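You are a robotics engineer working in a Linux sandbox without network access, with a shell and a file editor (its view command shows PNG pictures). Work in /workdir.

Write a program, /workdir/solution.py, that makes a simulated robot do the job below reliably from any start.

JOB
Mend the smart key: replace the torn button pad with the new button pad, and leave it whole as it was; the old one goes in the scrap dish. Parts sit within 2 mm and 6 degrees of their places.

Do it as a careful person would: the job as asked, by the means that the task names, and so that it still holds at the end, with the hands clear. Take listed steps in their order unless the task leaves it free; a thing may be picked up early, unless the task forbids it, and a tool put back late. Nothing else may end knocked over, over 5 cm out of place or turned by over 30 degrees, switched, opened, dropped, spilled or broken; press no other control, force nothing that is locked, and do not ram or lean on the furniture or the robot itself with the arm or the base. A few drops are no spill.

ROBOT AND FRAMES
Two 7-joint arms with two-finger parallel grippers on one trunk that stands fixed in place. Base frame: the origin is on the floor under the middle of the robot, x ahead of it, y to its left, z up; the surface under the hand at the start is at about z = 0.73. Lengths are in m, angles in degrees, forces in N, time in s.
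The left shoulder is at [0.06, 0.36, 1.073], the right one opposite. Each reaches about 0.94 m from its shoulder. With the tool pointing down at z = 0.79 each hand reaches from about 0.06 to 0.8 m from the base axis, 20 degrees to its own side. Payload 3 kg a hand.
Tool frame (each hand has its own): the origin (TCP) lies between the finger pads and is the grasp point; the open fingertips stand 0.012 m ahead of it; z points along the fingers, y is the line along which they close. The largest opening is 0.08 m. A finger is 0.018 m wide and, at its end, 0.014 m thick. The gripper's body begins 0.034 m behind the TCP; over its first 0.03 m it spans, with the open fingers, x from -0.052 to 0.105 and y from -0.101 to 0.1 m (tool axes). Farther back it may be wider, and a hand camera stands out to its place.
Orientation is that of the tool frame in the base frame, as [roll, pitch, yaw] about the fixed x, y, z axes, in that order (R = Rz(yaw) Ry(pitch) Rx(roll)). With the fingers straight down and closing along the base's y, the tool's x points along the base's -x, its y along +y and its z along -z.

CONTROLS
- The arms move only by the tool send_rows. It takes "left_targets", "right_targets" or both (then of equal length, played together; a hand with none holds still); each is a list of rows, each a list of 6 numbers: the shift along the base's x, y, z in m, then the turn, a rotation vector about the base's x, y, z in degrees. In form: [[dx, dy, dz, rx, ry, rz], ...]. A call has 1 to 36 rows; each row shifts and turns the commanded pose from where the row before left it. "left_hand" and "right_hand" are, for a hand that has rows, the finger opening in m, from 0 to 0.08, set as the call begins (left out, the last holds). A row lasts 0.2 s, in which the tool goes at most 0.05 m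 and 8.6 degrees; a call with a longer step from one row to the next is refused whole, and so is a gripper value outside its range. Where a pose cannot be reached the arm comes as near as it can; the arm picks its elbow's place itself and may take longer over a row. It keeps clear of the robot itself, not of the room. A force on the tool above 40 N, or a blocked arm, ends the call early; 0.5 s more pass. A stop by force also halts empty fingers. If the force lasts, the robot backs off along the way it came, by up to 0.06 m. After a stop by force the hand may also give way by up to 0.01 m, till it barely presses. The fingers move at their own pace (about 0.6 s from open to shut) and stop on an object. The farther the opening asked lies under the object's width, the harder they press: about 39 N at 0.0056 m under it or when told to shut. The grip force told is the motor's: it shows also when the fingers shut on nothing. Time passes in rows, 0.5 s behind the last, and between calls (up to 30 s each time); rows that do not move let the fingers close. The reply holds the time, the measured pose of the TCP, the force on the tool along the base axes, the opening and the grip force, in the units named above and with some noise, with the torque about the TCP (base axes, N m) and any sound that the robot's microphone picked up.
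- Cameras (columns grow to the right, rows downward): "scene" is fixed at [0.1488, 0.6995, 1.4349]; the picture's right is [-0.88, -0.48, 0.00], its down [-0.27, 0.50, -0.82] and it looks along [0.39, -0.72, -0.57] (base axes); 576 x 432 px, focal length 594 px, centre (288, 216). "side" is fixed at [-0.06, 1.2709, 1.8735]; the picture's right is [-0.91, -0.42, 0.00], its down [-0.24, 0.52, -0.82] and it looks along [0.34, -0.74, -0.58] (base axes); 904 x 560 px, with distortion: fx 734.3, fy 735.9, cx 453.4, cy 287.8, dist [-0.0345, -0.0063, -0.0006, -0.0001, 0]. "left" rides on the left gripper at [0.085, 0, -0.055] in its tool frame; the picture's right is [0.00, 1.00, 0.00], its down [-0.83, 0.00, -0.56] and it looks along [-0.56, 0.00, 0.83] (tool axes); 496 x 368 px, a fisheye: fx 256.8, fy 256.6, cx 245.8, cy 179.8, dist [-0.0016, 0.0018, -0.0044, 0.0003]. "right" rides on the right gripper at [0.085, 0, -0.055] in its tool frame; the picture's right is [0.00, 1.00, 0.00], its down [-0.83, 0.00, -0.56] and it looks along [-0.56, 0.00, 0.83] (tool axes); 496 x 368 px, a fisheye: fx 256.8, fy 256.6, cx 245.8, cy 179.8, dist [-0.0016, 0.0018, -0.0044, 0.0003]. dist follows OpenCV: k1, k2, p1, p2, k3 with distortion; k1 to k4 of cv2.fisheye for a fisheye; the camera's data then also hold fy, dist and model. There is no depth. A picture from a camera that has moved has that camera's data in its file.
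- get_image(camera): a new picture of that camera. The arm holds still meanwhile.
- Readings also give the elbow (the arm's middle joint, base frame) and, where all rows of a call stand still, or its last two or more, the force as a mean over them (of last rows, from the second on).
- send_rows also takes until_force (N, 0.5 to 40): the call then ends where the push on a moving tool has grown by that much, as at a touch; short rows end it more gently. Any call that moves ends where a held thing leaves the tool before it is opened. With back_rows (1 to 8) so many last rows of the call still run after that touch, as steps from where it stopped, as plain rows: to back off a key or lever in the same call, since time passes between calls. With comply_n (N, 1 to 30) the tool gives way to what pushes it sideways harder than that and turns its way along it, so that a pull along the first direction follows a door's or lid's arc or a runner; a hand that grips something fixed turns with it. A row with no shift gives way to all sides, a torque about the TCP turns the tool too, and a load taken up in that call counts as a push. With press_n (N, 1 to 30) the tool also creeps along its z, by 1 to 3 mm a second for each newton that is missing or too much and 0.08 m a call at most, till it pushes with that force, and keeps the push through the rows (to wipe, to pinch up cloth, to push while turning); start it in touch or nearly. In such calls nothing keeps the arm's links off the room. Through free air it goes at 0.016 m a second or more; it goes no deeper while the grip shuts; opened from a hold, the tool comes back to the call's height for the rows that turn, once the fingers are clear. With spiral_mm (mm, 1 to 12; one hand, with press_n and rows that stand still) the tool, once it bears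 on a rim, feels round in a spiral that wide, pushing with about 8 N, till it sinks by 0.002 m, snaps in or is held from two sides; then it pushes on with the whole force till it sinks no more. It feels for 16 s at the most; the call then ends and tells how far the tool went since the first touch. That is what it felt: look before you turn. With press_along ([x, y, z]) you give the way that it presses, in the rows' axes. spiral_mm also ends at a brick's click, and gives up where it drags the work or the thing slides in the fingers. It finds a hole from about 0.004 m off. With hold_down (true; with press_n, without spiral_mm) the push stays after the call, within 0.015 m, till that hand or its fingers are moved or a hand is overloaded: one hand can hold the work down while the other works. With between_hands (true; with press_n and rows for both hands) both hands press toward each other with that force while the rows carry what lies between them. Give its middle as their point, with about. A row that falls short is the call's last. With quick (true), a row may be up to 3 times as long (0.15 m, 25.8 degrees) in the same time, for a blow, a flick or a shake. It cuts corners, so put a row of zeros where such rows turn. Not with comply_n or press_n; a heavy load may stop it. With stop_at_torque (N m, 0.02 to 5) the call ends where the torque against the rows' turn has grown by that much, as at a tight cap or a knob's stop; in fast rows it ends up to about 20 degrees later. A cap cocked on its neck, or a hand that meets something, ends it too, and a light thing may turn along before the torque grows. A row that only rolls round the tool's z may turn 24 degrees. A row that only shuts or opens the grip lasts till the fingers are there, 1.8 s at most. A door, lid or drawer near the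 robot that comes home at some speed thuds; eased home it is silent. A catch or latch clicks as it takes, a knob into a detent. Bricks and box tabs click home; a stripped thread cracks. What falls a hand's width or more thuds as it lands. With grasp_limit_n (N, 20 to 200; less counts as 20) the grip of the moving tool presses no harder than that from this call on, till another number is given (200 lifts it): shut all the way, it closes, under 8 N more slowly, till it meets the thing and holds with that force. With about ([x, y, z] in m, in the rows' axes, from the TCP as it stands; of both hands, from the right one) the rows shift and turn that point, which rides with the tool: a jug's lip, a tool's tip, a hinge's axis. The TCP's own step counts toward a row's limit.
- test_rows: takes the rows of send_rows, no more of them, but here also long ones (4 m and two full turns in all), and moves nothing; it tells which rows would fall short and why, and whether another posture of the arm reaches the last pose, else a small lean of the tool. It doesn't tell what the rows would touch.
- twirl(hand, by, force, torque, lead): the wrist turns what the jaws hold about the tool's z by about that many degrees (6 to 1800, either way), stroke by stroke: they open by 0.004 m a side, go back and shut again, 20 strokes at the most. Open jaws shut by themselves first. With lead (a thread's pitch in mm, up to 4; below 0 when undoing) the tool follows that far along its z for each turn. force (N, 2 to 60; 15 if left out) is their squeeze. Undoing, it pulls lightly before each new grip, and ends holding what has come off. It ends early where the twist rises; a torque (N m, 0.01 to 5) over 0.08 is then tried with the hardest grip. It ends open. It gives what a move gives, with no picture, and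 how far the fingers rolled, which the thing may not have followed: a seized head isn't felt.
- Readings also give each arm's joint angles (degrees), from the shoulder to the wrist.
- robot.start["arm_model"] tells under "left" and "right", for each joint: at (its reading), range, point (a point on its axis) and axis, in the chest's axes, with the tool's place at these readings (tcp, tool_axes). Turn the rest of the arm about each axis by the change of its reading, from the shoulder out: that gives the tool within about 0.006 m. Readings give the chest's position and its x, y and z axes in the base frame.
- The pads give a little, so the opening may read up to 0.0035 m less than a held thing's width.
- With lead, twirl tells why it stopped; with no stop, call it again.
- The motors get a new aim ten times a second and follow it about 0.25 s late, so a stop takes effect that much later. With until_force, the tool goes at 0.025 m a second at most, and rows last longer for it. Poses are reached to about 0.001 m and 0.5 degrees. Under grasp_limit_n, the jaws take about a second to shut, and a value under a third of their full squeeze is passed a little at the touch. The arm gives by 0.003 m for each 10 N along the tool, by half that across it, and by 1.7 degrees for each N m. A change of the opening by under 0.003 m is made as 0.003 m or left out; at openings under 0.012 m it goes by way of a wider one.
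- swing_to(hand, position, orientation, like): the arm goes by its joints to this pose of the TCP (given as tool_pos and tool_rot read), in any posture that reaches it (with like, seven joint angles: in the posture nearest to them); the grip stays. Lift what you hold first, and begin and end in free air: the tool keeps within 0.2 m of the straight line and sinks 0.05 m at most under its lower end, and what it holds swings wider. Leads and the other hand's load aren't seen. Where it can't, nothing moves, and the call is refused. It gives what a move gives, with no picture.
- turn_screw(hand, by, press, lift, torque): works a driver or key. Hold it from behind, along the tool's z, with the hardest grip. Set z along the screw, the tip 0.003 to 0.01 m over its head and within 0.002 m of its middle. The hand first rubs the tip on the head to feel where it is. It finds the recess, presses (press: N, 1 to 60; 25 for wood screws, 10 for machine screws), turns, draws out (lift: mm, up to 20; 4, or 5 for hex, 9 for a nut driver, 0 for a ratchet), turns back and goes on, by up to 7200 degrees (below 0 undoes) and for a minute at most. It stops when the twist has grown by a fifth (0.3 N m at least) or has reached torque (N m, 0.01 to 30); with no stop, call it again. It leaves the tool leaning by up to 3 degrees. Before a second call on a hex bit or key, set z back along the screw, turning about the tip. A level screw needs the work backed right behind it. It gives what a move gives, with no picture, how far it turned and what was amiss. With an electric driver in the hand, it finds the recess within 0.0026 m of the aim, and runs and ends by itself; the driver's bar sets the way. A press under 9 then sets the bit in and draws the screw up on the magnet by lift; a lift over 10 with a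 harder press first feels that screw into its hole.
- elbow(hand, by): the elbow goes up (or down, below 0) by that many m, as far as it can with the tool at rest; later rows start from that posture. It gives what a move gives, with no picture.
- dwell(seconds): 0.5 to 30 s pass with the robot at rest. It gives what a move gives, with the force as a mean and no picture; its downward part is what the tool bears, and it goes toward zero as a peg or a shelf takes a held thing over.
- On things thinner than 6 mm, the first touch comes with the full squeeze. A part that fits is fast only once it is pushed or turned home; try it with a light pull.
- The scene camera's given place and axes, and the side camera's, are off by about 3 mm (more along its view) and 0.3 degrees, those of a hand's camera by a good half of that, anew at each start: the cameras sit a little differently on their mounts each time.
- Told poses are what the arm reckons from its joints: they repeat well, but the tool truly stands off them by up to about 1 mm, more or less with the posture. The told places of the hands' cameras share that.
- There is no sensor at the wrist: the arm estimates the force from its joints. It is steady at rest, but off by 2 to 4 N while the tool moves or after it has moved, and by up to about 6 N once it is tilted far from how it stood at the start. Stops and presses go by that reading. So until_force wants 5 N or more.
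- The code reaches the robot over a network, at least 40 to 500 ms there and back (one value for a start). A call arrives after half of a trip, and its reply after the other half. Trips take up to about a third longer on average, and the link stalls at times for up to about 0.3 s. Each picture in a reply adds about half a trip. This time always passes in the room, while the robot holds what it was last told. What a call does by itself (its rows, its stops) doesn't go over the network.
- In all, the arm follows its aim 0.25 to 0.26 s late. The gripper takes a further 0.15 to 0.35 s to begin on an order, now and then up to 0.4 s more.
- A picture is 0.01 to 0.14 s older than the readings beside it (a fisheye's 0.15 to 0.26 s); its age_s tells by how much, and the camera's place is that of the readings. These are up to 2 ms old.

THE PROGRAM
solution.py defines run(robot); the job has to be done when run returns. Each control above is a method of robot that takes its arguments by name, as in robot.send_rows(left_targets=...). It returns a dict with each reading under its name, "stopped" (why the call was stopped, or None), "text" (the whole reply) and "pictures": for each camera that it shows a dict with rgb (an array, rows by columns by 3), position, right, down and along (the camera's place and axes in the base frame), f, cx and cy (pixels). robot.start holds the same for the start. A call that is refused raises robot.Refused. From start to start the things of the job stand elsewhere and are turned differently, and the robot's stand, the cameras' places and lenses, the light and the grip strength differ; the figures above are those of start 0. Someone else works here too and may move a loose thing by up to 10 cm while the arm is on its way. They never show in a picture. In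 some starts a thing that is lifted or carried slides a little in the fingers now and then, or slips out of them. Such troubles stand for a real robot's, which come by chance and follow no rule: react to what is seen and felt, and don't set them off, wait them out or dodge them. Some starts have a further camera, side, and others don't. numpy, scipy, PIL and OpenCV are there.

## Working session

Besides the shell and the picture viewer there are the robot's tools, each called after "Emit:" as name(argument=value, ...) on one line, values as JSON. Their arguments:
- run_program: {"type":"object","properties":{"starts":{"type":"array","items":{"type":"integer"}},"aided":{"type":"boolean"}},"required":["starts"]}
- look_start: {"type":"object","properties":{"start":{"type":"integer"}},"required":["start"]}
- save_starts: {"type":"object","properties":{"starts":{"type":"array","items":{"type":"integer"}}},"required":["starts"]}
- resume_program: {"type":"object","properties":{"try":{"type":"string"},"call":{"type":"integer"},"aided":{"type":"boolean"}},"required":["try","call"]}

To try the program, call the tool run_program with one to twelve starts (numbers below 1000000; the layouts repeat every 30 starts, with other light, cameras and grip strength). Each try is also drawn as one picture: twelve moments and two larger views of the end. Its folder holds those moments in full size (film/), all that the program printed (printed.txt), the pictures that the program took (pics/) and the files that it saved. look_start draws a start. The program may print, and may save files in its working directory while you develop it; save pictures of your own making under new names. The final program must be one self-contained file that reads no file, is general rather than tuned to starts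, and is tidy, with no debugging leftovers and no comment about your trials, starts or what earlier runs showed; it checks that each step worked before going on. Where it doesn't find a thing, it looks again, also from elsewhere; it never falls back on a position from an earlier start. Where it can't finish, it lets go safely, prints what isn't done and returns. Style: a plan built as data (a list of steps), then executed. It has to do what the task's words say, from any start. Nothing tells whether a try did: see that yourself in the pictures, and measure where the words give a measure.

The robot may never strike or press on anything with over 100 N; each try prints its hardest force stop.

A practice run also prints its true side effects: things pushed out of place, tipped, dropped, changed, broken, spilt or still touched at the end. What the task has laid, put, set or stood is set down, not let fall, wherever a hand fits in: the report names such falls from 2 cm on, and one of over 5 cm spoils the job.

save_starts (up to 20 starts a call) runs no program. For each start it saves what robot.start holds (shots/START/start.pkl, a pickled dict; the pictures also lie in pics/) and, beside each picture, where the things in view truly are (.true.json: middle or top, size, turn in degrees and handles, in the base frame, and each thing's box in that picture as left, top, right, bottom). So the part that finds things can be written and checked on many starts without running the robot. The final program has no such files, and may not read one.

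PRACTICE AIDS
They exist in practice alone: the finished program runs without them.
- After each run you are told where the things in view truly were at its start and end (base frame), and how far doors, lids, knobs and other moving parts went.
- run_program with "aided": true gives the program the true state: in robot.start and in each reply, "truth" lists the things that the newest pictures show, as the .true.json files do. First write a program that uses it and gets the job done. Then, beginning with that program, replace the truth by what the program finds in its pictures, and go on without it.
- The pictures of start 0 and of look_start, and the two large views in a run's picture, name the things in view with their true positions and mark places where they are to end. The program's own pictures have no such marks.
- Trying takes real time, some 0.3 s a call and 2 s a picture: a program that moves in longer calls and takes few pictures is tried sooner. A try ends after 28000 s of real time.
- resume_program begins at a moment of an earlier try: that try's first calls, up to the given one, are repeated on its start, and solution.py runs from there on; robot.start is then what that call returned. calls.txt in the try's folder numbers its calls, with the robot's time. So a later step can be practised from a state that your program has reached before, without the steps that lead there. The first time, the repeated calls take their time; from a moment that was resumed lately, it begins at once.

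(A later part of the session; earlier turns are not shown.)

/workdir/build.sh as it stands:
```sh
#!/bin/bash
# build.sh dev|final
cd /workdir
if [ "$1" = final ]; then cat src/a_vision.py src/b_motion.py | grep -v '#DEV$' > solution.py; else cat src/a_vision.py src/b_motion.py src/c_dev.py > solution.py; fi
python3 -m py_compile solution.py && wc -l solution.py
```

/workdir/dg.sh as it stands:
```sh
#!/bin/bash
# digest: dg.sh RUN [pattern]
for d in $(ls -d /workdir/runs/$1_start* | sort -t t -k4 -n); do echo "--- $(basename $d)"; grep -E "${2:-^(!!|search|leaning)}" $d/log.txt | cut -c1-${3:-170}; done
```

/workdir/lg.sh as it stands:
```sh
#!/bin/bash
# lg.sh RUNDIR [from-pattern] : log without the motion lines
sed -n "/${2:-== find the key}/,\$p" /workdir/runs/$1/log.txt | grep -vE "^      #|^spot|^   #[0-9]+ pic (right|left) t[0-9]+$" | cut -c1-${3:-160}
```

```bash
cd /workdir && cat src/a_vision.py
```

```text
"""Mend the smart key: swap its torn button pad for the new one and close it again.

Lengths are in mm and angles in degrees. A pose is a 4 x 4 matrix in the base frame. The frame of
a part has its origin in the middle of its top face, x along it toward the key's loop and z up.
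"""
from contextlib import suppress
from dataclasses import dataclass, replace
from itertools import chain, product

import cv2
import numpy as np
from numpy.linalg import inv, norm
from scipy.ndimage import gaussian_filter1d
from scipy.spatial.transform import Rotation


# ------------------------------------------------------------------------------------------ poses

def shift(x=0.0, y=0.0, z=0.0):
    pose = np.eye(4)
    pose[:3, 3] = x, y, z
    return pose


def turn(x=0.0, y=0.0, z=0.0):
    pose = np.eye(4)
    pose[:3, :3] = Rotation.from_rotvec([x, y, z], degrees=True).as_matrix()
    return pose


def offset(six):
    return shift(*six[:3]) @ turn(*six[3:])


def as_six(pose):
    return np.r_[pose[:3, 3], Rotation.from_matrix(pose[:3, :3]).as_rotvec(degrees=True)]


def apply(pose, points):
    return points @ pose[:3, :3].T + pose[:3, 3]


def heading(pose):
    return np.degrees(np.arctan2(pose[1, 0], pose[0, 0]))


def tilt(pose):
    return np.degrees(np.arccos(np.clip(pose[2, 2], -1, 1)))


def wrap(angle, period=360):
    return (angle + period / 2) % period - period / 2


def level(pose, z=None):
    """The pose laid flat, at height z if one is given."""
    return shift(pose[0, 3], pose[1, 3], pose[2, 3] if z is None else z) @ turn(z=heading(pose))


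def unit(vectors):
    return vectors / (norm(vectors, axis=-1, keepdims=True) + 1e-9)


DOWN = turn(y=180)  # the tool over a part: fingers across it, camera behind it
MOUNT = shift(85, 0, -55) @ turn(y=-34.27) @ turn(z=90)  # a hand's camera in its tool frame


# ----------------------------------------------------------------------------------------- shapes

LIGHTER, DARKER, ANY = (1, 1, 1), (-1, -1, -1), (0, 0, 0)  # steps of colour across an edge
LESS_RED, LESS_GREEN, LESS_BLUE, GREENER = (-1, 1, 0), (1, -2, 1), (1, 0, -1), (-1, 2, -1)


def outline(length, width, radius, outward, x=0.0, z=0.0, near=np.nan, far=0.0, pitch=2.5):
    """Edge samples of a rounded rectangle: rows of x, y, far z, near z, direction, colour step.

    `near` and `far` tell how far above z the edge shows on the side that faces the camera and on
    the other; NaN is an edge that cannot be trusted. `outward` is how the colour changes there.
    """
    a, b = length / 2 - radius, width / 2 - radius

    def spread(size):
        count = int(round(size / pitch))
        return (np.arange(count) + 0.5) / max(count, 1)

    quarter = [(a * t, b + radius, 0, 1) for t in spread(a)]
    quarter += [(a + radius, b * t, 1, 0) for t in spread(b)]
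    quarter += [(a + radius * np.cos(t), b + radius * np.sin(t), np.cos(t), np.sin(t))
                for t in spread(radius * np.pi / 2) * np.pi / 2]
    return np.array([(x + i * px, j * py, z + far, z + near, j * ny, -i * nx, 0, *outward)
                     for px, py, nx, ny in quarter for i in (1, -1) for j in (1, -1)])


def finger_edges(gap):
    """Edge samples of the two dark finger pads, in the tool frame."""
    rows = []
    for side in (1, -1):
        for start, end in np.array(FINGER_PAD) + (0, gap / 2, 0):
            start, end = (start, end) if side > 0 else (end * (1, -1, 1), start * (1, -1, 1))
            for x, y, z in np.linspace(start, end, int(norm(end - start))):
                rows.append((x, y, z, z, *unit(end - start), *LIGHTER))
    return np.array(rows)


@dataclass(frozen=True, eq=False)
class Shape:
    name: str
    edges: np.ndarray
    size: tuple  # length, width, height
    tint: tuple  # bounds of log(red / green) and of log(blue / green) on the top face
    period: int = 180  # the turn after which it looks the same
    stance: str = "face up"
    others: tuple = ()  # its shapes in the other stances that a fall may leave it in

    @property
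    def corners(self):
        length, width, height = self.size
        return np.array([*product((-length / 2, length / 2), (-width / 2, width / 2), (0, -height))])


def pad(name, tint, outward, near):
    """The shape of a button pad: its face has three dark dots, its back has none."""
    face = np.vstack([outline(56, 28.1, 4.3, outward, near=near), DOTS])
    back, edge = outline(56, 28.1, 4.3, outward, near=-3.9), outline(55, 4.2, 2, outward, near=-27.5)
    return Shape(name, face, (56, 28, 6.5), tint,
                 others=(Shape(name, back, (56, 28, 4), tint, stance="face down"),
                         Shape(name, edge, (56, 6, 28), tint, stance="on edge")))


FINGER_PAD = (((9.1, 2, 9.2), (9.1, 8, 9.2)), ((9.1, 9.15, 7.7), (9.1, 9.25, -4.1)),
              ((7.1, 7.85, -6.1), (-7.1, 7.85, -6.1)), ((-9.1, 7, -5.35), (-9.1, 2, -5.35)))
NEUTRAL = (-0.2, 0.3, -0.3, 0.2)
DOTS = np.vstack([outline(4.7, 4.7, 2.35, LIGHTER, x=x, near=0, pitch=1.3) for x in (-17, 0, 17)])
HOLES = np.vstack([outline(11, 18, 2.7, DARKER, x=x, z=-7.5, near=0, far=-1.9) for x in (-17, 0, 17)])
WINDOW = outline(19, 19, 0.5, LIGHTER, x=19, near=0)
CONTACT = outline(12.1, 12.1, 6.05, GREENER, x=-14, near=0, pitch=1.5)
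CHIP = outline(16, 16, 0.5, ANY, x=19, z=2.4, near=0, pitch=2)
RIM = np.array([row for row in outline(84, 41.7, 12.1, LIGHTER) if abs(row[0]) > 17])
LOOP = np.vstack([[row for row in outline(40, 26, 4, ANY, x=35, z=-9) if row[0] > 45],
                  outline(5, 13, 2, ANY, x=49, z=-9, near=0, pitch=1.5)])

KEY = Shape("key", outline(84, 41.9, 12.4, ANY), (84, 42, 19), NEUTRAL)
COVER = Shape("cover", outline(84, 41.9, 12.4, ANY, near=-8.6), (84, 42, 16), NEUTRAL)
SHELL = Shape("shell", RIM, (84, 42, 10), (-9, 9, -9, 9))
EMPTY_SHELL = replace(SHELL, name="empty shell", edges=np.vstack([RIM, HOLES]))
CARRIER = Shape("carrier", np.vstack([outline(77, 35.2, 8.7, DARKER, near=-2.1), WINDOW]),
                (77, 35, 2.1), NEUTRAL, 360)
STACK = replace(CARRIER, size=(77, 35, 4))  # the carrier with the board under it
BOARD = Shape("board", np.vstack([outline(77, 35, 8.7, LESS_GREEN, near=-1.7), CONTACT, CHIP]),
              (77, 35, 1.7), (-2, -0.4, -1, -0.15), 360)
OLD_PAD = pad("torn pad", (0.0, 0.35, -0.9, -0.28), ANY, near=np.nan)
NEW_PAD = pad("new pad", (-1.2, -0.18, 0.22, 1.2), LESS_BLUE, near=-3.9)
SQUEEZED_OLD_PAD = replace(OLD_PAD, edges=np.vstack([outline(56, 27.3, 4.3, ANY, near=-3.9), DOTS]))
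SQUEEZED_NEW_PAD = replace(NEW_PAD, edges=np.vstack([outline(56, 27.3, 4.3, LESS_BLUE, near=-3.9), DOTS]))
DISH = Shape("scrap dish", outline(97.3, 67.3, 8, LESS_RED, near=-19.5, pitch=3),
             (100, 70, 20), (0.5, 3, -2, 0.1))


# ----------------------------------------------------------------------------------------- seeing

class View:
    """A picture of a hand's camera, with the state of that hand."""

    def __init__(self, picture, tool, gap, mount):
        self.rgb = picture["rgb"].astype(np.float32)
        self.focal = np.array([picture["f"], picture.get("fy", picture["f"])])
        self.centre = np.array([picture["cx"], picture["cy"]])
        self.lens = np.r_[np.asarray(picture["dist"])[::-1], 1]
        self.tool, self.gap = tool, gap
        self.camera = tool @ mount
        self.eye = self.camera[:3, 3]

    def pixels(self, points):
        local = (points - self.eye) @ self.camera[:3, :3]
        angle = np.arctan2(norm(local[..., :2], axis=-1), local[..., 2])
        radius = angle * np.polyval(self.lens, np.minimum(angle, 1.3) ** 2)
        return self.centre + self.focal * unit(local[..., :2]) * radius[..., None]

    def sample(self, pixels):
        return cv2.remap(self.rgb, pixels.astype(np.float32), None, cv2.INTER_LINEAR,
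                         borderMode=cv2.BORDER_REPLICATE)

    def shows(self, points):
        """Which points are in the picture and not behind the hand."""
        pixels = self.pixels(points)
        shown = np.all((pixels > 4) & (pixels < np.array(self.rgb.shape[1::-1]) - 5), axis=-1)
        shown &= norm(pixels - self.centre, axis=-1) < 255
        eye = apply(inv(self.tool), self.eye)
        rays = apply(inv(self.tool), points) - eye
        for x in (10, 0, -10):
            share = (x - eye[0]) / np.minimum(rays[..., 0], -1e-6)
            side = np.abs(eye[1] + share * rays[..., 1]) - self.gap / 2
            depth = eye[2] + share * rays[..., 2]
            flare = np.maximum(-3 - depth, 0)
            finger = (side > -1.5) & (side < 17 + 1.3 * flare) & (depth < 14)
            shown &= ~((share < 1) & (finger | (depth < -24 - 0.4 * x)))
        return shown

    def flatten(self, plane, half, step):
        """The picture as it falls on the xy-plane of a pose, and which of it can be seen."""
        xs, ys = (step * np.arange(-int(h / step), int(h / step) + 1) for h in half)
        points = apply(plane, np.stack(np.broadcast_arrays(xs, ys[:, None], 0.0), axis=-1))
        return self.sample(self.pixels(points)), self.shows(points)

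    def find_edges(self, edges, pose, reach, on_hand=False):
        """Look for each edge sample within `reach` pixels of where the pose puts it."""
        eye = apply(inv(pose), self.eye)
        near = (eye[1] - edges[:, 1]) * edges[:, 4] > (eye[0] - edges[:, 0]) * edges[:, 5]
        points = np.c_[edges[:, :2], np.where(near, edges[:, 3], edges[:, 2])]
        usable = np.isfinite(points[:, 2])
        if not on_hand:
            usable &= self.shows(apply(pose, np.nan_to_num(points)))
        points, edges = points[usable], edges[usable]
        if not len(points):
            return points, np.zeros((0, 2)), np.zeros((0, 2)), np.zeros(0)
        at = self.pixels(apply(pose, points))
        along = unit(self.pixels(apply(pose, points + 0.1 * edges[:, 4:7])) - at)
        across = along[:, ::-1] * (1, -1)
        steps = np.arange(-reach - 2, reach + 2.1, 0.25)
        line = at[:, None] + steps[:, None] * across[:, None]
        profile = sum(self.sample(line + k * along[:, None]) for k in (-1, 0, 1)) / 3
        slope = 4 * gaussian_filter1d(profile, 2.5, axis=1, order=1)
        strength = norm(slope, axis=2) * (np.einsum("nsc,nc->ns", slope, edges[:, 7:]) >= 0)
        left, mid, right = strength[:, :-2], strength[:, 1:-1], strength[:, 2:]
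        peaks = (mid > left) & (mid >= right) & (np.abs(steps[1:-1]) <= reach)
        merit = peaks * mid / (1 + (steps[1:-1] / reach) ** 2)
        best = np.arange(len(points)), merit.argmax(axis=1)
        fine = (left - right)[best] / np.minimum(2 * (left - 2 * mid + right)[best], -1e-6)
        found = at + across * (steps[1:-1][best[1]] + 0.25 * np.clip(fine, -1, 1))[:, None]
        contrast = (peaks * mid)[best] / (profile.mean(axis=(1, 2)) + 30)
        return points, found, across, contrast ** 2 / (contrast ** 2 + 0.04 ** 2)


def chroma(rgb):
    logs = np.log(rgb + 4)
    return logs[..., 0] - logs[..., 1], logs[..., 2] - logs[..., 1]


def tinted(rgb, tint):
    red, blue = chroma(rgb)
    return (tint[0] < red) & (red < tint[1]) & (tint[2] < blue) & (blue < tint[3])


@dataclass
class Fit:
    pose: np.ndarray
    support: float  # the share of the edges in sight that the picture bears out
    shape: Shape = None


def best_of(fits, count=None):
    """The best supported fit, or so many of the best."""
    ranked = sorted(fits, key=lambda found: -found.support)
    return ranked[:count] if count else (ranked + [Fit(np.eye(4), 0.0)])[0]


def candidates(view, shape, plane, half, swing=180, count=3):
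    """Rough fits of a shape in a plane, within `half` of its origin and `swing` of its heading."""
    step = max(0.7, norm(view.eye - plane[:3, 3]) / view.focal[0])
    border = int(np.hypot(*shape.size[:2]) / 2 / step) + 2
    flat, shown = view.flatten(plane, np.add(half, border * step), step)
    flat = cv2.GaussianBlur(flat, (0, 0), 0.8)
    gx, gy = (cv2.Sobel(np.log(flat + 30), -1, i, 1 - i, scale=1 / 8) for i in (1, 0))
    field = np.dstack([np.sum(gx * gx - gy * gy, axis=2), np.sum(2 * gx * gy, axis=2)])
    field *= (shown / (np.sum(gx * gx + gy * gy, axis=2) + 0.03 ** 2))[..., None]
    colour = np.where(shown, tinted(flat, shape.tint), 0.5).astype(np.float32)
    edges = shape.edges[np.abs(shape.edges[:, 2]) < 5]
    swing = min(swing, shape.period / 2)
    yaws = np.linspace(-swing, swing, 1 + 2 * int(swing * border / 130 + 0.99))
    scores = []
    for yaw in yaws:
        spin = turn(z=yaw)[:2, :2]
        cells = np.round(edges[:, :2] @ spin.T / step).astype(int) + border
        tx, ty = spin @ edges[:, 4:6].T
        stamp = np.zeros((2 * border + 1, 2 * border + 1, 2), np.float32)
        np.add.at(stamp, (cells[:, 1], cells[:, 0]), np.c_[ty * ty - tx * tx, -2 * tx * ty] / len(edges))
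        face = cv2.fillConvexPoly(np.zeros(stamp.shape[:2], np.float32), cv2.convexHull(cells), 1)
        share = cv2.matchTemplate(colour, face / face.sum(), cv2.TM_CCORR)
        scores.append(cv2.matchTemplate(field, stamp, cv2.TM_CCORR) * np.clip(3 * share - 1.2, 0, 1))
    scores, fits = np.array(scores), []
    while len(fits) < count and scores.max() > 0.08:
        k, row, col = np.unravel_index(scores.argmax(), scores.shape)
        x, y = step * (col - scores.shape[2] // 2), step * (row - scores.shape[1] // 2)
        fits.append(Fit(plane @ shift(x, y) @ turn(z=yaws[k]), scores.max(), shape))
        scores[np.abs(wrap(yaws - yaws[k], shape.period)) < 20,
               max(row - 4, 0):row + 5, max(col - 4, 0):col + 5] = 0
    return fits


def fit(view, edges, start, spread, prior=None, on_hand=False):
    """Fit a pose to the edges in a view, beginning at `start`.

    `spread` is how far the six numbers of the pose may be expected to lie from `prior`.
    """
    prior = start if prior is None else prior
    x, stiffness = as_six(inv(prior) @ start), np.power(spread, -2.0)

    def misses(x):
        return np.sum((view.pixels(apply(prior @ offset(x), points)) - found) * across, axis=1)

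    for reach in (5, 4, 3, 2, 1.5, 1.5):
        points, found, across, trust = view.find_edges(edges, prior @ offset(x), reach, on_hand)
        miss, move = misses(x), np.zeros(6)
        slopes = np.transpose([(misses(x + d) - miss) / 0.01 for d in 0.01 * np.eye(6)])
        for _ in range(6):
            weighted = slopes.T * trust / (1 + ((miss + slopes @ move) / (0.35 * reach)) ** 2)
            move = np.linalg.solve(weighted @ slopes + np.diag(stiffness), -weighted @ miss - stiffness * x)
        x = x + move
    agreed = np.sum(trust * (np.abs(misses(x)) < 0.8))
    return Fit(prior @ offset(x), agreed / max(len(trust), 0.5 * np.isfinite(edges[:, 2]).sum()))


def true_mount(picture, gap):
    """Where the camera really sits on the hand, from where it sees the fingers."""
    view, origin = View(picture, np.eye(4), gap, MOUNT), shift(*MOUNT[:3, 3])
    edges = finger_edges(gap)
    edges[:, :4] -= MOUNT[[0, 1, 2, 2], 3]
    best = best_of(fit(view, edges, shift(*start) @ origin, (2, 2, 2, 0.17, 0.17, 0.17), origin, True)
                   for start in product((-4, -2, 0, 2, 4), (-2, 0, 2), (-3, 0, 3)))
    return Fit(origin @ inv(best.pose) @ MOUNT, best.support)


def refine(view, rough, spread):
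    return replace(fit(view, rough.shape.edges, rough.pose, spread), shape=rough.shape)


def detect(view, shape, plane, half, spread, swing=180):
    """The best fit of a shape near a plane; its support is zero if nothing is like it."""
    return best_of(refine(view, rough, spread) for rough in candidates(view, shape, plane, half, swing))


def detect_leaning(view, shape, near):
    """The best fit of a shape at any slant, about the line of sight through a pose."""
    sight, slants = unit(near[:3, 3] - view.eye), (-45, -30, -15, 0, 15, 30, 45)
    planes = [shift(*depth * sight) @ level(near) @ turn(x=roll, y=pitch)
              for depth, roll, pitch in product((-12, 0, 12), slants, slants) if np.hypot(roll, pitch) < 50]
    rough = [found for plane in planes for found in candidates(view, shape, plane, (14, 14), 22, 1)]
    return best_of(refine(view, found, (5, 5, 6, 8, 8, 5)) for found in best_of(rough, 12))
```

```bash
cd /workdir && cp src/a_vision.py old_a_vision_v6.py && cp src/b_motion.py old_b_motion_v6.py && ./build.sh dev && sed -n 300,324p src/b_motion.py
```

```text
1180 solution.py
                log("spot", self.spot)  #DEV
                return
        raise Trouble(f"there is no room on the mat for the {name}")

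    def follow_shell(self, view, shape):
        """The shell has a little play in its holder: see where it stands now."""
        found = fit(view, shape.edges, self.shell, (0.8, 0.8, 0.4, 0.2, 0.2, 1))
        log("shell", shape.name, found)  #DEV
        if found.support > SURE:
            self.shell = level(found.pose, self.shell[2, 3])
        return found.support > SEEN

    def is_seated(self, name):
        view, part = self.look_over(self.shell), PARTS[name]
        if part.in_hand is not COVER:
            self.follow_shell(view, SHELL)
        found = detect(view, part.shape, self.home(name), (10, 10), LYING, 10)
        off = as_six(inv(self.home(name)) @ found.pose)
        log("seated", name, found, off)  #DEV
        if found.support < SEEN:
            return False
        self.places[part.shape.name] = found.pose
        return norm(off[:2]) < 1.8 and abs(off[2]) < part.play + 0.3 and norm(off[3:]) < 3.5

    def under_carrier(self):
```

Emit:
run_program(starts=[50,39,46,49,51,52,58,59], aided=true)

```text
start 50: the program ran to its end; ended at 384 s after 257 calls; force stops 0; side effects: none; picture: runs/042_start50/film.png
truly, at the start (base frame, m): new button pad middle [0.371, 0.05, 0.747], turned -58.0 degrees; smart key cover middle [0.515, 0.04, 0.763], turned -90.0 degrees; scrap top [0.603, 0.055, 0.734], turned -94.0 degrees; polishing cloth middle [0.557, 0.403, 0.755], its own corners [[0.514, 0.378, 0.748], [0.568, 0.305, 0.733], [0.61, 0.402, 0.733], [0.494, 0.516, 0.733]], 22% lying open; smart key shell middle [0.515, 0.047, 0.757], turned -90.0 degrees; scrap dish middle [0.603, 0.055, 0.74], turned -94.0 degrees; smart key leaflet middle [0.849, 0.187, 0.863], turned -94.0 degrees; pad rest middle [0.371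, 0.05, 0.738], turned -58.0 degrees; open plastic bag middle [0.85, -0.145, 0.789]; small plastic bag middle [0.858, -0.251, 0.744]; small plastic bag middle [0.863, -0.335, 0.744]
truly, at the end (base frame, m): new button pad middle [0.515, 0.039, 0.755], turned -90.0 degrees; smart key cover middle [0.515, 0.04, 0.763], turned -90.0 degrees; torn button pad middle [0.603, 0.056, 0.737], turned 175.0 degrees; scrap top [0.604, 0.056, 0.734], turned -94.0 degrees; smart key shell middle [0.515, 0.046, 0.757], turned -90.0 degrees; scrap dish middle [0.604, 0.056, 0.74], turned -94.0 degrees; pad rest middle [0.371, 0.05, 0.738], turned -58.0 degrees; polishing cloth middle [0.557, 0.403, 0.755], its own corners [[0.514, 0.378, 0.748], [0.568, 0.305, 0.733], [0.61, 0.402, 0.733], [0.494, 0.516, 0.733]], 22% lying open; care kit case middle [0.5, 0.695, 0.744], turned -90.0 degrees; smart key leaflet middle [0.849, 0.187, 0.863], turned -94.0 degrees; open plastic bag middle [0.85, -0.145, 0.789]
The key is mended.

start 39: the program ran to its end; ended at 378 s after 266 calls; force stops 0; side effects: none; picture: runs/042_start39/film.png
truly, at the start (base frame, m): new button pad middle [0.396, -0.091, 0.747], turned -107.0 degrees; smart key cover middle [0.515, -0.11, 0.763], turned -90.0 degrees; scrap top [0.614, -0.13, 0.734], turned -95.0 degrees; polishing cloth middle [0.557, 0.253, 0.755], its own corners [[0.514, 0.228, 0.748], [0.568, 0.155, 0.733], [0.61, 0.252, 0.733], [0.494, 0.366, 0.733]], 22% lying open; smart key shell middle [0.515, -0.103, 0.757], turned -90.0 degrees; smart key leaflet middle [0.846, 0.028, 0.863], turned -95.0 degrees; pad rest middle [0.396, -0.091, 0.738], turned -107.0 degrees; scrap dish middle [0.614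, -0.13, 0.74], turned -95.0 degrees; open plastic bag middle [0.85, -0.295, 0.789]
truly, at the end (base frame, m): new button pad middle [0.515, -0.11, 0.755], turned -90.0 degrees; smart key cover middle [0.515, -0.11, 0.763], turned -89.0 degrees; torn button pad middle [0.612, -0.129, 0.737], turned 175.0 degrees; scrap top [0.614, -0.129, 0.734], turned -95.0 degrees; smart key shell middle [0.514, -0.104, 0.757], turned -89.0 degrees; scrap dish middle [0.614, -0.129, 0.74], turned -95.0 degrees; pad rest middle [0.396, -0.091, 0.738], turned -107.0 degrees; care kit case middle [0.5, 0.545, 0.744], turned -90.0 degrees; smart key leaflet middle [0.846, 0.028, 0.863], turned -95.0 degrees; polishing cloth middle [0.557, 0.253, 0.755], its own corners [[0.514, 0.228, 0.748], [0.568, 0.155, 0.733], [0.61, 0.252, 0.733], [0.494, 0.366, 0.733]], 22% lying open; open plastic bag middle [0.85, -0.295, 0.789]
The key is mended.

start 46: the program ran to its end; ended at 386 s after 263 calls; force stops 0; side effects: none; picture: runs/042_start46/film.png
truly, at the start (base frame, m): new button pad middle [0.453, 0.067, 0.747], turned -110.0 degrees; smart key cover middle [0.565, 0.04, 0.763], turned -90.0 degrees; scrap top [0.725, 0.05, 0.734], turned -78.0 degrees; polishing cloth middle [0.607, 0.403, 0.755], its own corners [[0.564, 0.378, 0.748], [0.618, 0.305, 0.733], [0.66, 0.402, 0.733], [0.544, 0.516, 0.733]], 22% lying open; smart key shell middle [0.565, 0.047, 0.757], turned -90.0 degrees; pad rest middle [0.453, 0.067, 0.738], turned -110.0 degrees; open plastic bag middle [0.9, -0.145, 0.789]; small plastic bag middle [0.908, -0.251, 0.744]; smart key leaflet middle [0.892, 0.156, 0.863], turned -90.0 degrees; scrap dish middle [0.725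, 0.05, 0.74], turned -78.0 degrees; small plastic bag middle [0.913, -0.335, 0.744]
truly, at the end (base frame, m): new button pad middle [0.566, 0.04, 0.755], turned -90.0 degrees; smart key cover middle [0.566, 0.04, 0.763], turned -90.0 degrees; torn button pad middle [0.725, 0.049, 0.737], turned -168.0 degrees; scrap top [0.726, 0.05, 0.734], turned -78.0 degrees; smart key shell middle [0.566, 0.046, 0.757], turned -90.0 degrees; pad rest middle [0.452, 0.067, 0.738], turned -110.0 degrees; scrap dish middle [0.726, 0.05, 0.74], turned -78.0 degrees; care kit case middle [0.55, 0.695, 0.744], turned -90.0 degrees; smart key leaflet middle [0.892, 0.156, 0.863], turned -90.0 degrees; polishing cloth middle [0.607, 0.403, 0.755], its own corners [[0.564, 0.378, 0.748], [0.618, 0.305, 0.733], [0.66, 0.402, 0.733], [0.544, 0.516, 0.733]], 22% lying open; open plastic bag middle [0.9, -0.145, 0.789]
The key is mended.

start 49: the program ran to its end; ended at 387 s after 267 calls; force stops 0; side effects: none; picture: runs/042_start49/film.png
truly, at the start (base frame, m): new button pad middle [0.503, 0.011, 0.747], turned -102.0 degrees; smart key cover middle [0.615, -0.01, 0.763], turned -90.0 degrees; scrap top [0.714, -0.034, 0.734], turned 148.0 degrees; polishing cloth middle [0.657, 0.353, 0.755], its own corners [[0.614, 0.328, 0.748], [0.668, 0.255, 0.733], [0.71, 0.351, 0.733], [0.594, 0.466, 0.733]], 22% lying open; scrap dish middle [0.714, -0.034, 0.74], turned 148.0 degrees; smart key shell middle [0.615, -0.003, 0.757], turned -90.0 degrees; open plastic bag middle [0.95, -0.195, 0.789]; pad rest middle [0.503, 0.011, 0.738], turned -102.0 degrees; small plastic bag middle [0.958, -0.302, 0.744]; small plastic bag middle [0.963,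 -0.385, 0.744]
truly, at the end (base frame, m): new button pad middle [0.615, -0.01, 0.755], turned -90.0 degrees; smart key cover middle [0.615, -0.01, 0.763], turned -90.0 degrees; torn button pad middle [0.714, -0.034, 0.737], turned 148.0 degrees; scrap top [0.715, -0.034, 0.734], turned 148.0 degrees; smart key shell middle [0.615, -0.004, 0.757], turned -90.0 degrees; pad rest middle [0.503, 0.011, 0.738], turned -102.0 degrees; scrap dish middle [0.715, -0.034, 0.74], turned 148.0 degrees; care kit case middle [0.6, 0.645, 0.744], turned -90.0 degrees; smart key leaflet middle [0.959, 0.105, 0.863], turned -90.0 degrees; polishing cloth middle [0.657, 0.353, 0.755], its own corners [[0.614, 0.328, 0.748], [0.668, 0.255, 0.733], [0.71, 0.351, 0.733], [0.594, 0.466, 0.733]], 22% lying open; open plastic bag middle [0.95, -0.195, 0.789]
The key is mended.

start 51: the program ran to its end; ended at 456 s after 253 calls; force stops 0; side effects: none; picture: runs/042_start51/film.png
truly, at the start (base frame, m): new button pad middle [0.402, 0.036, 0.747], turned -88.0 degrees; smart key cover middle [0.515, -0.01, 0.763], turned -90.0 degrees; scrap top [0.602, 0.014, 0.734], turned 107.0 degrees; open plastic bag middle [0.85, -0.195, 0.789]; smart key shell middle [0.515, -0.003, 0.757], turned -90.0 degrees; polishing cloth middle [0.557, 0.353, 0.755], its own corners [[0.514, 0.328, 0.748], [0.568, 0.255, 0.733], [0.61, 0.351, 0.733], [0.494, 0.466, 0.733]], 22% lying open; small plastic bag middle [0.858, -0.302, 0.744]; scrap dish middle [0.602, 0.014, 0.74], turned 107.0 degrees; small plastic bag middle [0.863, -0.385, 0.744]; pad rest middle [0.402, 0.036, 0.738], turned -88.0 degrees; smart key leaflet middle [0.858, 0.184, 0.863], turned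 -88.0 degrees; yellow screwdriver middle [0.845, -0.508, 0.75], turned 92.0 degrees; blue screwdriver middle [0.886, -0.505, 0.749], turned 98.0 degrees
truly, at the end (base frame, m): new button pad middle [0.515, -0.011, 0.755], turned -90.0 degrees; smart key cover middle [0.515, -0.01, 0.763], turned -90.0 degrees; torn button pad middle [0.602, 0.014, 0.737], turned -163.0 degrees; scrap top [0.603, 0.015, 0.734], turned 107.0 degrees; smart key shell middle [0.515, -0.004, 0.757], turned -90.0 degrees; scrap dish middle [0.603, 0.015, 0.74], turned 107.0 degrees; pad rest middle [0.402, 0.036, 0.738], turned -88.0 degrees; care kit case middle [0.5, 0.645, 0.744], turned -90.0 degrees; polishing cloth middle [0.557, 0.353, 0.755], its own corners [[0.514, 0.328, 0.748], [0.568, 0.255, 0.733], [0.61, 0.351, 0.733], [0.494, 0.466, 0.733]], 22% lying open; smart key leaflet middle [0.858, 0.184, 0.863], turned -88.0 degrees; open plastic bag middle [0.85, -0.195, 0.789]
The key is mended.

start 52: the program ran to its end; ended at 422 s after 264 calls; force stops 0; side effects: none; picture: runs/042_start52/film.png
truly, at the start (base frame, m): new button pad middle [0.323, -0.102, 0.747], turned -114.0 degrees; smart key cover middle [0.465, -0.06, 0.763], turned -90.0 degrees; scrap top [0.597, -0.081, 0.734], turned -109.0 degrees; smart key leaflet middle [0.793, 0.077, 0.863], turned -90.0 degrees; open plastic bag middle [0.8, -0.245, 0.789]; polishing cloth middle [0.507, 0.303, 0.755], its own corners [[0.464, 0.278, 0.748], [0.518, 0.205, 0.733], [0.56, 0.302, 0.733], [0.444, 0.416, 0.733]], 22% lying open; smart key shell middle [0.465, -0.053, 0.757], turned -90.0 degrees; small plastic bag middle [0.808, -0.352, 0.744]; scrap dish middle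 [0.597, -0.081, 0.74], turned -109.0 degrees; small plastic bag middle [0.813, -0.435, 0.744]; pad rest middle [0.323, -0.102, 0.738], turned -114.0 degrees; yellow screwdriver middle [0.795, -0.557, 0.75], turned 92.0 degrees
truly, at the end (base frame, m): new button pad middle [0.465, -0.06, 0.755], turned -90.0 degrees; smart key cover middle [0.465, -0.06, 0.763], turned -91.0 degrees; torn button pad middle [0.598, -0.08, 0.737], turned 161.0 degrees; scrap top [0.598, -0.08, 0.734], turned -109.0 degrees; smart key shell middle [0.465, -0.053, 0.757], turned -90.0 degrees; scrap dish middle [0.598, -0.08, 0.74], turned -109.0 degrees; pad rest middle [0.323, -0.102, 0.738], turned -114.0 degrees; care kit case middle [0.45, 0.595, 0.744], turned -90.0 degrees; smart key leaflet middle [0.793, 0.077, 0.863], turned -90.0 degrees; polishing cloth middle [0.507, 0.303, 0.755], its own corners [[0.464, 0.278, 0.748], [0.518, 0.205, 0.733], [0.56, 0.302, 0.733], [0.444, 0.416, 0.733]], 22% lying open; open plastic bag middle [0.8, -0.245, 0.789]
The key is mended.

start 58: the program ran to its end; ended at 421 s after 265 calls; force stops 0; side effects: none; picture: runs/042_start58/film.png
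truly, at the start (base frame, m): new button pad middle [0.451, 0.016, 0.747], turned -78.0 degrees; smart key cover middle [0.565, 0.04, 0.763], turned -90.0 degrees; scrap top [0.667, 0.02, 0.734], turned -82.0 degrees; polishing cloth middle [0.607, 0.403, 0.755], its own corners [[0.564, 0.378, 0.748], [0.618, 0.305, 0.733], [0.66, 0.402, 0.733], [0.544, 0.516, 0.733]], 22% lying open; smart key shell middle [0.565, 0.047, 0.757], turned -90.0 degrees; pad rest middle [0.451, 0.016, 0.738], turned -78.0 degrees; scrap dish middle [0.667, 0.02, 0.74], turned -82.0 degrees; smart key leaflet middle [0.892, 0.15, 0.863], turned -93.0 degrees
truly, at the end (base frame, m): new button pad middle [0.565, 0.04, 0.755], turned -90.0 degrees; smart key cover middle [0.565, 0.04, 0.763], turned -90.0 degrees; torn button pad middle [0.666, 0.02, 0.737], turned -172.0 degrees; scrap top [0.667, 0.02, 0.734], turned -82.0 degrees; smart key shell middle [0.565, 0.046, 0.757], turned -90.0 degrees; scrap dish middle [0.667, 0.02, 0.74], turned -82.0 degrees; pad rest middle [0.451, 0.016, 0.738], turned -78.0 degrees; care kit case middle [0.55, 0.695, 0.744], turned -90.0 degrees; smart key leaflet middle [0.892, 0.15, 0.863], turned -93.0 degrees; polishing cloth middle [0.607, 0.403, 0.755], its own corners [[0.564, 0.378, 0.748], [0.618, 0.305, 0.733], [0.66, 0.402, 0.733], [0.544, 0.516, 0.733]], 22% lying open; open plastic bag middle [0.9, -0.145, 0.789]
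The key is mended.

start 59: the program ran to its end; ended at 431 s after 291 calls; force stops 0; side effects: none; picture: runs/042_start59/film.png
truly, at the start (base frame, m): new button pad middle [0.356, 0.057, 0.747], turned -83.0 degrees; smart key cover middle [0.515, 0.04, 0.763], turned -90.0 degrees; scrap top [0.593, 0.021, 0.734], turned -92.0 degrees; polishing cloth middle [0.557, 0.403, 0.755], its own corners [[0.514, 0.378, 0.748], [0.568, 0.305, 0.733], [0.61, 0.402, 0.733], [0.494, 0.516, 0.733]], 22% lying open; smart key shell middle [0.515, 0.047, 0.757], turned -90.0 degrees; smart key leaflet middle [0.844, 0.187, 0.863], turned -93.0 degrees; scrap dish middle [0.593, 0.021, 0.74], turned -92.0 degrees; open plastic bag middle [0.85, -0.145, 0.789]
truly, at the end (base frame, m): new button pad middle [0.515, 0.04, 0.755], turned -90.0 degrees; smart key cover middle [0.515, 0.039, 0.763], turned -90.0 degrees; torn button pad middle [0.594, 0.021, 0.737], turned 178.0 degrees; scrap top [0.593, 0.021, 0.734], turned -92.0 degrees; smart key shell middle [0.515, 0.046, 0.757], turned -90.0 degrees; scrap dish middle [0.593, 0.021, 0.74], turned -92.0 degrees; pad rest middle [0.356, 0.057, 0.738], turned -83.0 degrees; polishing cloth middle [0.557, 0.403, 0.755], its own corners [[0.514, 0.378, 0.748], [0.568, 0.305, 0.733], [0.61, 0.402, 0.733], [0.494, 0.516, 0.733]], 22% lying open; care kit case middle [0.5, 0.695, 0.744], turned -90.0 degrees; smart key leaflet middle [0.844, 0.187, 0.863], turned -93.0 degrees; open plastic bag middle [0.85, -0.145, 0.789]
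The key is mended.
```

```bash
cd /workdir && ./dg.sh 042 '^(!!|search|leaning|pull|press|insert)' 150
```

```text
--- 042_start39
pull 17.01 [0.8, 2.4, -1.3] [-5.4, 17.9, 9.4] False
insert new pad [0.39, -0.82, -0.17, 0.08, 0.19, -0.11]
insert stack [0.04, 0.22, -0.26, 0.26, -0.15, 0.09]
insert cover [0.21, -0.35, 1.14, 0.09, -0.06, -0.21]
press 1.11 [0.1, 0.9, 4.0] False
press 1.01 [0.2, 1.1, 6.0] False
press 0.01 [-2.6, -0.9, 9.7] True
--- 042_start46
pull 17.39 [0.2, 0.0, 0.6] [-2.9, 15.0, 7.5] False
insert new pad [0.24, -0.05, -1.0, -0.21, 0.04, -0.12]
insert stack [0.14, 0.22, 0.09, 0.01, -0.11, 0.03]
insert cover [0.63, -0.41, 1.23, 0.28, -0.11, 0.11]
press 1.09 [2.4, -1.8, 4.1] False
press 0.99 [2.0, -1.3, 6.2] False
press 0.29 [0.6, -1.4, 8.5] True
--- 042_start49
pull 17.28 [-0.8, 0.9, 0.1] [-5.5, 15.5, 6.9] False
insert new pad [-0.42, -0.15, -0.05, -0.05, 0.15, 0.15]
insert stack [0.01, -0.46, -0.19, -0.46, -0.11, -0.11]
insert cover [0.11, -0.36, 0.93, 0.28, 0.01, 0.16]
press 1.18 [-1.5, -0.2, 4.0] False
press 1.08 [-2.2, -0.6, 6.0] False
press -0.02 [-2.6, -1.3, 8.2] True
--- 042_start50
pull 16.69 [1.4, 0.5, -0.3] [-2.3, 14.7, 7.7] False
insert new pad [0.03, -0.24, -0.81, -0.02, 0.26, -0.22]
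insert stack [-0.02, 0.56, -0.53, -0.16, -0.08, 0.04]
leaning [368.6, 191.8, 747.7, 89.8, -0.1, 0.1]@0.77
insert cover [0.07, 0.15, 1.1, -0.18, -0.02, -0.04]
press 0.79 [0.0, -0.4, 4.7] False
press 0.79 [0.5, 0.1, 6.5] False
press -0.11 [0.4, -0.4, 9.7] True
--- 042_start51
pull 16.71 [0.7, 0.4, -0.7] [-3.3, 14.7, 8.8] False
insert new pad [-0.09, -0.61, -0.3, -0.1, -0.19, 0.12]
insert stack [0.02, -0.01, 0.21, -0.25, -0.01, 0.36]
insert cover [-0.24, -0.0, 1.22, 0.23, -0.06, -0.14]
press 1.41 [-0.7, -1.0, 4.3] False
press 1.31 [0.0, -0.3, 5.9] False
press 0.31 [-0.3, -0.7, 8.7] True
--- 042_start52
pull 16.92 [-1.3, 0.1, -1.2] [-5.0, 17.2, 9.9] False
leaning [335.9, 93.3, 747.6, 89.5, 0.1, -0.2]@0.74
insert new pad [-0.21, -0.4, -0.21, 0.39, -0.04, 0.07]
insert stack [-0.23, 0.17, -0.03, -0.05, 0.05, 0.11]
leaning [336.2, 93.2, 747.8, 89.4, -0.1, -0.1]@0.76
insert cover [-0.32, -1.02, 1.65, 0.31, -0.1, -0.15]
press 1.12 [-2.2, -0.8, 4.8] False
press 1.02 [-2.8, -1.3, 7.3] False
press 0.42 [-4.4, -2.3, 10.0] True
--- 042_start58
pull 16.69 [0.8, 0.0, -1.0] [-3.0, 14.6, 7.8] False
insert new pad [0.07, -0.43, -0.18, -0.31, 0.04, -0.1]
insert stack [0.21, 0.01, 0.11, -0.11, -0.17, 0.13]
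insert cover [0.35, -0.42, 0.99, -0.31, -0.0, -0.31]
press 1.09 [-0.7, -0.3, 4.6] False
press 1.09 [0.3, -0.2, 6.2] False
press -0.11 [-2.4, -1.2, 9.3] True
--- 042_start59
insert key [-0.22, -0.25, -0.29, 0.02, 0.01, 0.0]
pull 16.87 [-0.8, -0.1, 0.2] [-3.6, 15.1, 8.2] False
leaning [371.0, 192.5, 747.2, 90.0, 0.3, -0.5]@0.78
insert new pad [0.38, 0.54, -0.71, 0.28, -0.25, 0.04]
insert stack [0.81, -0.63, -0.15, -0.07, -0.18, -0.31]
insert cover [-0.05, -0.45, 1.02, -0.03, -0.0, 0.09]
press 0.97 [-0.1, -1.3, 4.7] False
press 0.87 [0.3, -2.2, 6.8] False
press -0.03 [0.5, -3.7, 7.7] True
```

```bash
cd /workdir && ./lg.sh 042_start59 '== measure the key' 170 | head -50; grep -h "^seated key" runs/042_*/log.txt runs/041_*/log.txt; grep -h "^close key" runs/042_*/log.txt
```

```text
== measure the key from close by
close key [514.8, 40.1, 770.5, 89.9, -0.2, 0.1]@0.92
== pull the cover off
seated key [515.4, 40.4, 771.9, 90.5, 0.2, 2.7]@0.74 [0.29, -0.55, 1.34, 0.21, 2.66, 0.67]
close key [515.1, 39.9, 770.4, 89.8, -0.2, 0.1]@0.91
bite key [-0.29, -0.02, 8.25] 6.00
   #40 pic right t60 cover[515, 40, 774, -90, 0] shell[515, 47, 768, -90, 0]
hold cover firm [0.86, -0.05, 0.09, -0.01, -0.08, -0.14] 0.76 loose [0.96, -0.02, 0.14, -0.21, 0.02, -0.12] 0.78
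insert key [-0.22, -0.25, -0.29, 0.02, 0.01, 0.0]
   #52 pic right t74 cover[515, 40, 763, -90, 0] shell[515, 46, 757, -90, 0]
seated key [514.9, 39.6, 770.7, 90.1, -0.3, 0.1]@0.93 [-0.5, -0.06, 0.19, -0.26, 0.09, 0.25]
pull 16.87 [-0.8, -0.1, 0.2] [-3.6, 15.1, 8.2] False
== lay the cover on the mat
set down cover [370.9, 196.4, 751.5, 89.6, -0.4, 12.5] [371.2, 196.4, 756.0, 89.8, 0.1, 12.1]
   #89 pic right t136 cover[371, 193, 740, -90, 0]
close cover [371.0, 192.6, 747.3, 90.0, 0.2, -0.3]@0.77
stance [371.0, 192.6, 747.3, 90.0, 0.2, -0.3]@0.77
leaning [371.0, 192.5, 747.2, 90.0, 0.3, -0.5]@0.78
== see how the cell's carrier sits
   #93 pic right t149 circuit board[514, 40, 761, -91, 0] cell carrier[514, 40, 763, -91, 0] large coin cell[514, 26, 765, -91, 0]
close carrier [514.2, 39.1, 762.6, 89.1, -0.2, 0.1]@0.98
gauge carrier 0.41
== lay the board and the carrier with its cell on the mat
close carrier [514.1, 39.2, 762.5, 89.2, -0.2, 0.2]@0.96
under 0.45 0.04 0
close carrier [514.2, 39.3, 762.8, 89.1, -0.2, 0.2]@0.99
bite stack [-0.55, 0.31, 6.78] 1.50
set down carrier [444.8, 191.3, 738.4, 90.0, -0.0, -0.1] [444.6, 191.5, 735.5, 90.1, 0.0, 0.0]
   #122 pic right t191 circuit board[445, 192, 735, -90, 0] cell carrier[445, 192, 736, -90, 0] large coin cell[445, 178, 739, -90, 0]
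close carrier [445.0, 191.4, 736.2, 90.2, -0.3, 0.3]@0.98
close carrier [444.7, 191.3, 736.5, 90.1, -0.2, 0.5]@0.97
under 0.45 0.04 0
== see how the torn pad sits
   #131 pic right t199 torn pad[515, 40, 755, -91, 0]
close torn pad [514.3, 39.2, 759.4, 89.2, -0.0, 0.5]@0.99
gauge torn pad 0.96
== put the torn pad in the scrap dish
close torn pad [514.2, 39.1, 759.2, 89.2, 0.1, 0.3]@0.99
in dish [15.5, 79.0, 8.9, 1.2, 0.0, 0.4]
close torn pad [514.4, 38.8, 759.4, 89.2, 0.0, 0.6]@0.99
bite torn pad [0.43, -0.21, 3.06] 2.00
   #158 pic right t244 torn pad[592, 21, 767, 179, 0]
dish [592.9, 20.5, 750.7, 88.2, 0.1, -0.0]@0.75
hold torn pad firm [-0.58, 0.0, -0.05, 0.02, 0.1, 0.34] 0.94 loose [0.0, -0.01, -0.52, 0.12, -0.21, 0.49] 0.94
set down torn pad [593.0, 21.0, 741.1, -2.1, -0.0, -0.1] [592.7, 21.0, 740.8, -1.9, 0.0, 0.0]
   #169 pic right t257 torn pad[594, 21, 737, 178, 0]
close torn pad [593.5, 21.1, 740.6, -2.4, -0.1, 0.6]@0.98
in dish [0.1, -0.8, -9.7, -90.4, -0.1, 0.5]
== see that the shell is empty
shell empty shell [514.6, 39.3, 761.7, 89.4, 0.0, 0.0]@0.81
seated key [514.9, -109.8, 770.8, 90.0, -0.1, -0.0]@0.98 [0.39, 0.27, 0.37, -0.11, -0.03, 0.05]
seated key [565.1, 40.4, 770.7, 90.0, -0.2, 0.1]@0.97 [0.15, -0.08, 0.15, -0.18, 0.06, -0.01]
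seated key [614.8, -9.9, 770.6, 90.0, -0.2, -0.2]@0.94 [-0.12, -0.13, 0.07, -0.23, -0.16, 0.08]
seated key [514.3, 40.6, 770.6, 90.0, -0.2, 0.2]@0.92 [-0.16, 0.02, -0.05, -0.25, 0.21, -0.03]
seated key [515.3, -9.7, 770.8, 89.9, -0.2, -0.1]@0.93 [-0.04, -0.31, 0.27, -0.18, -0.14, -0.05]
seated key [465.3, -60.4, 770.4, 90.0, 0.0, -0.2]@0.94 [-0.03, 0.33, 0.17, 0.01, -0.21, 0.01]
seated key [565.1, 40.2, 770.6, 89.9, -0.1, 0.1]@0.93 [-0.03, 0.02, 0.12, -0.12, 0.12, 0.02]
seated key [515.4, 40.4, 771.9, 90.5, 0.2, 2.7]@0.74 [0.29, -0.55, 1.34, 0.21, 2.66, 0.67]
seated key [514.9, 39.6, 770.7, 90.1, -0.3, 0.1]@0.93 [-0.5, -0.06, 0.19, -0.26, 0.09, 0.25]
seated key [464.9, -59.9, 770.3, 89.8, 0.0, -0.1]@0.94 [0.18, 0.13, -0.05, 0.03, -0.13, 0.05]
seated key [614.7, -9.6, 770.7, 89.9, -0.2, 0.1]@0.95 [0.09, 0.1, 0.23, -0.22, 0.09, 0.07]
seated key [514.9, -9.7, 770.9, 90.0, -0.1, 0.2]@0.98 [-0.22, 0.12, 0.34, -0.06, 0.18, 0.05]
seated key [465.4, -60.3, 770.6, 90.0, 0.1, -0.2]@0.96 [-0.22, -0.1, 0.03, 0.05, -0.18, 0.01]
seated key [514.8, -9.6, 770.4, 89.9, -0.1, -0.1]@0.98 [0.33, 0.01, -0.09, -0.08, -0.11, -0.04]
seated key [564.5, -10.4, 770.1, 89.7, -0.1, 0.0]@0.96 [-0.42, -0.09, 0.15, -0.07, 0.04, -0.05]
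close key [514.8, -110.1, 770.8, 89.9, -0.0, -0.1]@0.98
close key [515.2, -110.2, 770.4, 89.9, -0.1, -0.1]@0.98
close key [515.3, -110.0, 770.9, 90.5, -0.1, -0.1]@0.99
close key [564.8, 40.3, 770.6, 90.0, 0.0, -0.2]@0.98
close key [565.0, 40.3, 770.5, 90.0, -0.1, -0.1]@0.96
close key [565.6, 39.6, 770.7, 89.7, -0.1, -0.1]@0.96
close key [615.0, -9.7, 770.6, 89.9, 0.0, -0.0]@0.94
close key [614.7, -9.7, 770.5, 89.9, -0.0, -0.1]@0.91
close key [615.3, -10.0, 770.3, 90.2, -0.1, -0.1]@0.94
close key [514.2, 40.6, 770.7, 90.1, -0.0, 0.0]@0.97
close key [514.3, 40.7, 770.6, 90.1, -0.0, 0.0]@0.98
close key [514.2, 39.9, 770.6, 90.3, -0.0, -0.1]@0.96
close key [515.0, -9.7, 770.6, 90.0, -0.0, -0.2]@0.98
close key [515.0, -9.6, 770.5, 90.0, 0.1, -0.1]@0.99
close key [514.7, -10.4, 770.8, 89.5, -0.0, -0.2]@0.99
close key [465.5, -60.2, 770.4, 90.0, 0.1, -0.2]@0.96
close key [465.6, -60.3, 770.3, 90.0, 0.1, -0.1]@0.93
close key [465.3, -60.0, 770.6, 89.2, -0.1, -0.1]@0.97
close key [565.1, 40.4, 770.5, 89.9, 0.0, -0.1]@0.98
close key [565.1, 40.2, 770.5, 89.9, -0.0, -0.0]@0.98
close key [565.0, 40.1, 770.4, 89.4, -0.1, -0.1]@0.95
close key [515.0, 40.0, 770.3, 89.9, -0.2, 0.0]@0.92
close key [514.8, 40.1, 770.5, 89.9, -0.2, 0.1]@0.92
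close key [515.1, 39.9, 770.4, 89.8, -0.2, 0.1]@0.91
close key [515.3, 39.3, 770.3, 89.7, -0.1, -0.0]@0.93
```

```bash
cd /workdir && cat vt.py; cat ed.py
```

```text
import sys,pickle,time,numpy as np,cv2,importlib.util
from scipy.spatial.transform import Rotation
exec(open('/workdir/src/a_vision.py').read())
np.set_printoptions(precision=2,suppress=True,linewidth=170)
def toolpose(r,h):
    T=shift(*1000*np.array(r[h+'_tool_pos'])); T[:3,:3]=Rotation.from_euler('xyz',r[h+'_tool_rot'],degrees=True).as_matrix(); return T
M0=shift(85.61,-0.3,-57.06)@turn(0.01,0.04,-0.1)@turn(y=-34.27)@turn(z=90)
def load(f,mount=M0,h='right'):
    d=pickle.load(open(f,'rb')); return View(d['pic'],toolpose(d['read'],h),1000*d['read'][h+'_finger_gap'],mount)
def draw(view,items,sc=3,box=None,gamma=0.7,on_hand=False):
    im=cv2.resize((255*(view.rgb/255)**gamma).astype('uint8'),None,fx=sc,fy=sc,interpolation=cv2.INTER_CUBIC)
    allp=[]
    for edges,pose in items:
        P,F,A,t=view.find_edges(edges,pose,1.5,on_hand)
        if not len(P): continue
        at=view.pixels(apply(pose,P)); m=np.abs(((at-F)*A).sum(1)); allp.append(at)
        for a,tt,mm in zip(at,t,m):
            cv2.circle(im,tuple(np.round(((a+.5)*sc-.5)*8).astype(int)),10,(0,255,0) if tt>.5 and mm<.8 else (255,255,0) if tt>.2 and mm<.8 else (255,0,0),-1,cv2.LINE_AA,3)
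    if box is None and allp:
        a=np.vstack(allp); box=np.r_[np.maximum(a.min(0)-18,0),a.max(0)+18].astype(int)
    return im if box is None else im[box[1]*sc:box[3]*sc,box[0]*sc:box[2]*sc]
def sheet(ims,cols,dst,size=(480,560),labels=None):
    M=np.zeros((size[1]*((len(ims)+cols-1)//cols),size[0]*cols,3),'uint8')
    for i,im in enumerate(ims):
        s=min((size[0]-3)/im.shape[1],(size[1]-3)/im.shape[0]); im=cv2.resize(im,None,fx=s,fy=s,interpolation=cv2.INTER_AREA if s<1 else cv2.INTER_CUBIC)
        if labels: cv2.putText(im,labels[i],(3,14),0,0.5,(0,255,255),1,cv2.LINE_AA)
        M[(i//cols)*size[1]:(i//cols)*size[1]+im.shape[0],(i%cols)*size[0]:(i%cols)*size[0]+im.shape[1]]=im
    cv2.imwrite(dst,M[...,::-1])
def show(P): return np.r_[P[:3,3],heading(P),as_six(inv(level(P))@P)[3:5]]
import re
def mount_of(run,side='right'):
    for l in open(run+'/log.txt'):
        m=re.match(r'mount %s \[(.*)\] (.*)'%side,l)
        if m and float(m.group(2))>0.8: break
    f=sorted(__import__('glob').glob(run+'/p[0-9]*.pkl'))
    for g in f:
        d=pickle.load(open(g,'rb'))
        if d['side']==side:
            r=true_mount(d['pic'],1000*d['read'][side+'_finger_gap'])
            if r.support>0.8: return r.pose
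def rl(run,n,cache={}):
    if run not in cache: cache[run]=mount_of('runs/'+run)
    return load('runs/%s/p%03d.pkl'%(run,n),cache[run])
import glob,json,os
def pics(run,pat):
    n=None;out=[]
    for l in open('runs/%s/log.txt'%run):
        m=re.match(r'   #(\d+) pic right',l)
        if m: n=int(m.group(1))
        if re.match(pat,l):
            p=json.loads(re.search(r'(\[[^\]]*\])',l).group(1)); out.append((n,shift(*p[:3])@turn(z=p[3])@turn(x=p[4],y=p[5]),float(l.split('@')[1][:4])))
    return out
def crop(v,p,r=75):
    c=v.pixels(p[:3,3]); return draw(v,[],sc=3,box=np.maximum(np.r_[c-r,c+r],0).astype(int))
def runs(pat): return [os.path.basename(d) for d in sorted(glob.glob('/workdir/runs/'+pat))]
class Ed:
    def __init__(s,p): s.p=p; s.s=open(p).read()
    def rep(s,a,b,n=1):
        assert s.s.count(a)>=1,a
        assert n==0 or s.s.count(a)==n,(a,s.s.count(a))
        s.s=s.s.replace(a,b); s.save()
    def between(s,a,b,new):
        i=s.s.index(a); j=s.s.index(b,i); s.s=s.s[:i]+new+s.s[j:]; s.save()
    def save(s): open(s.p,'w').write(s.s)
A=Ed('/workdir/src/a_vision.py'); B=Ed('/workdir/src/b_motion.py')
```

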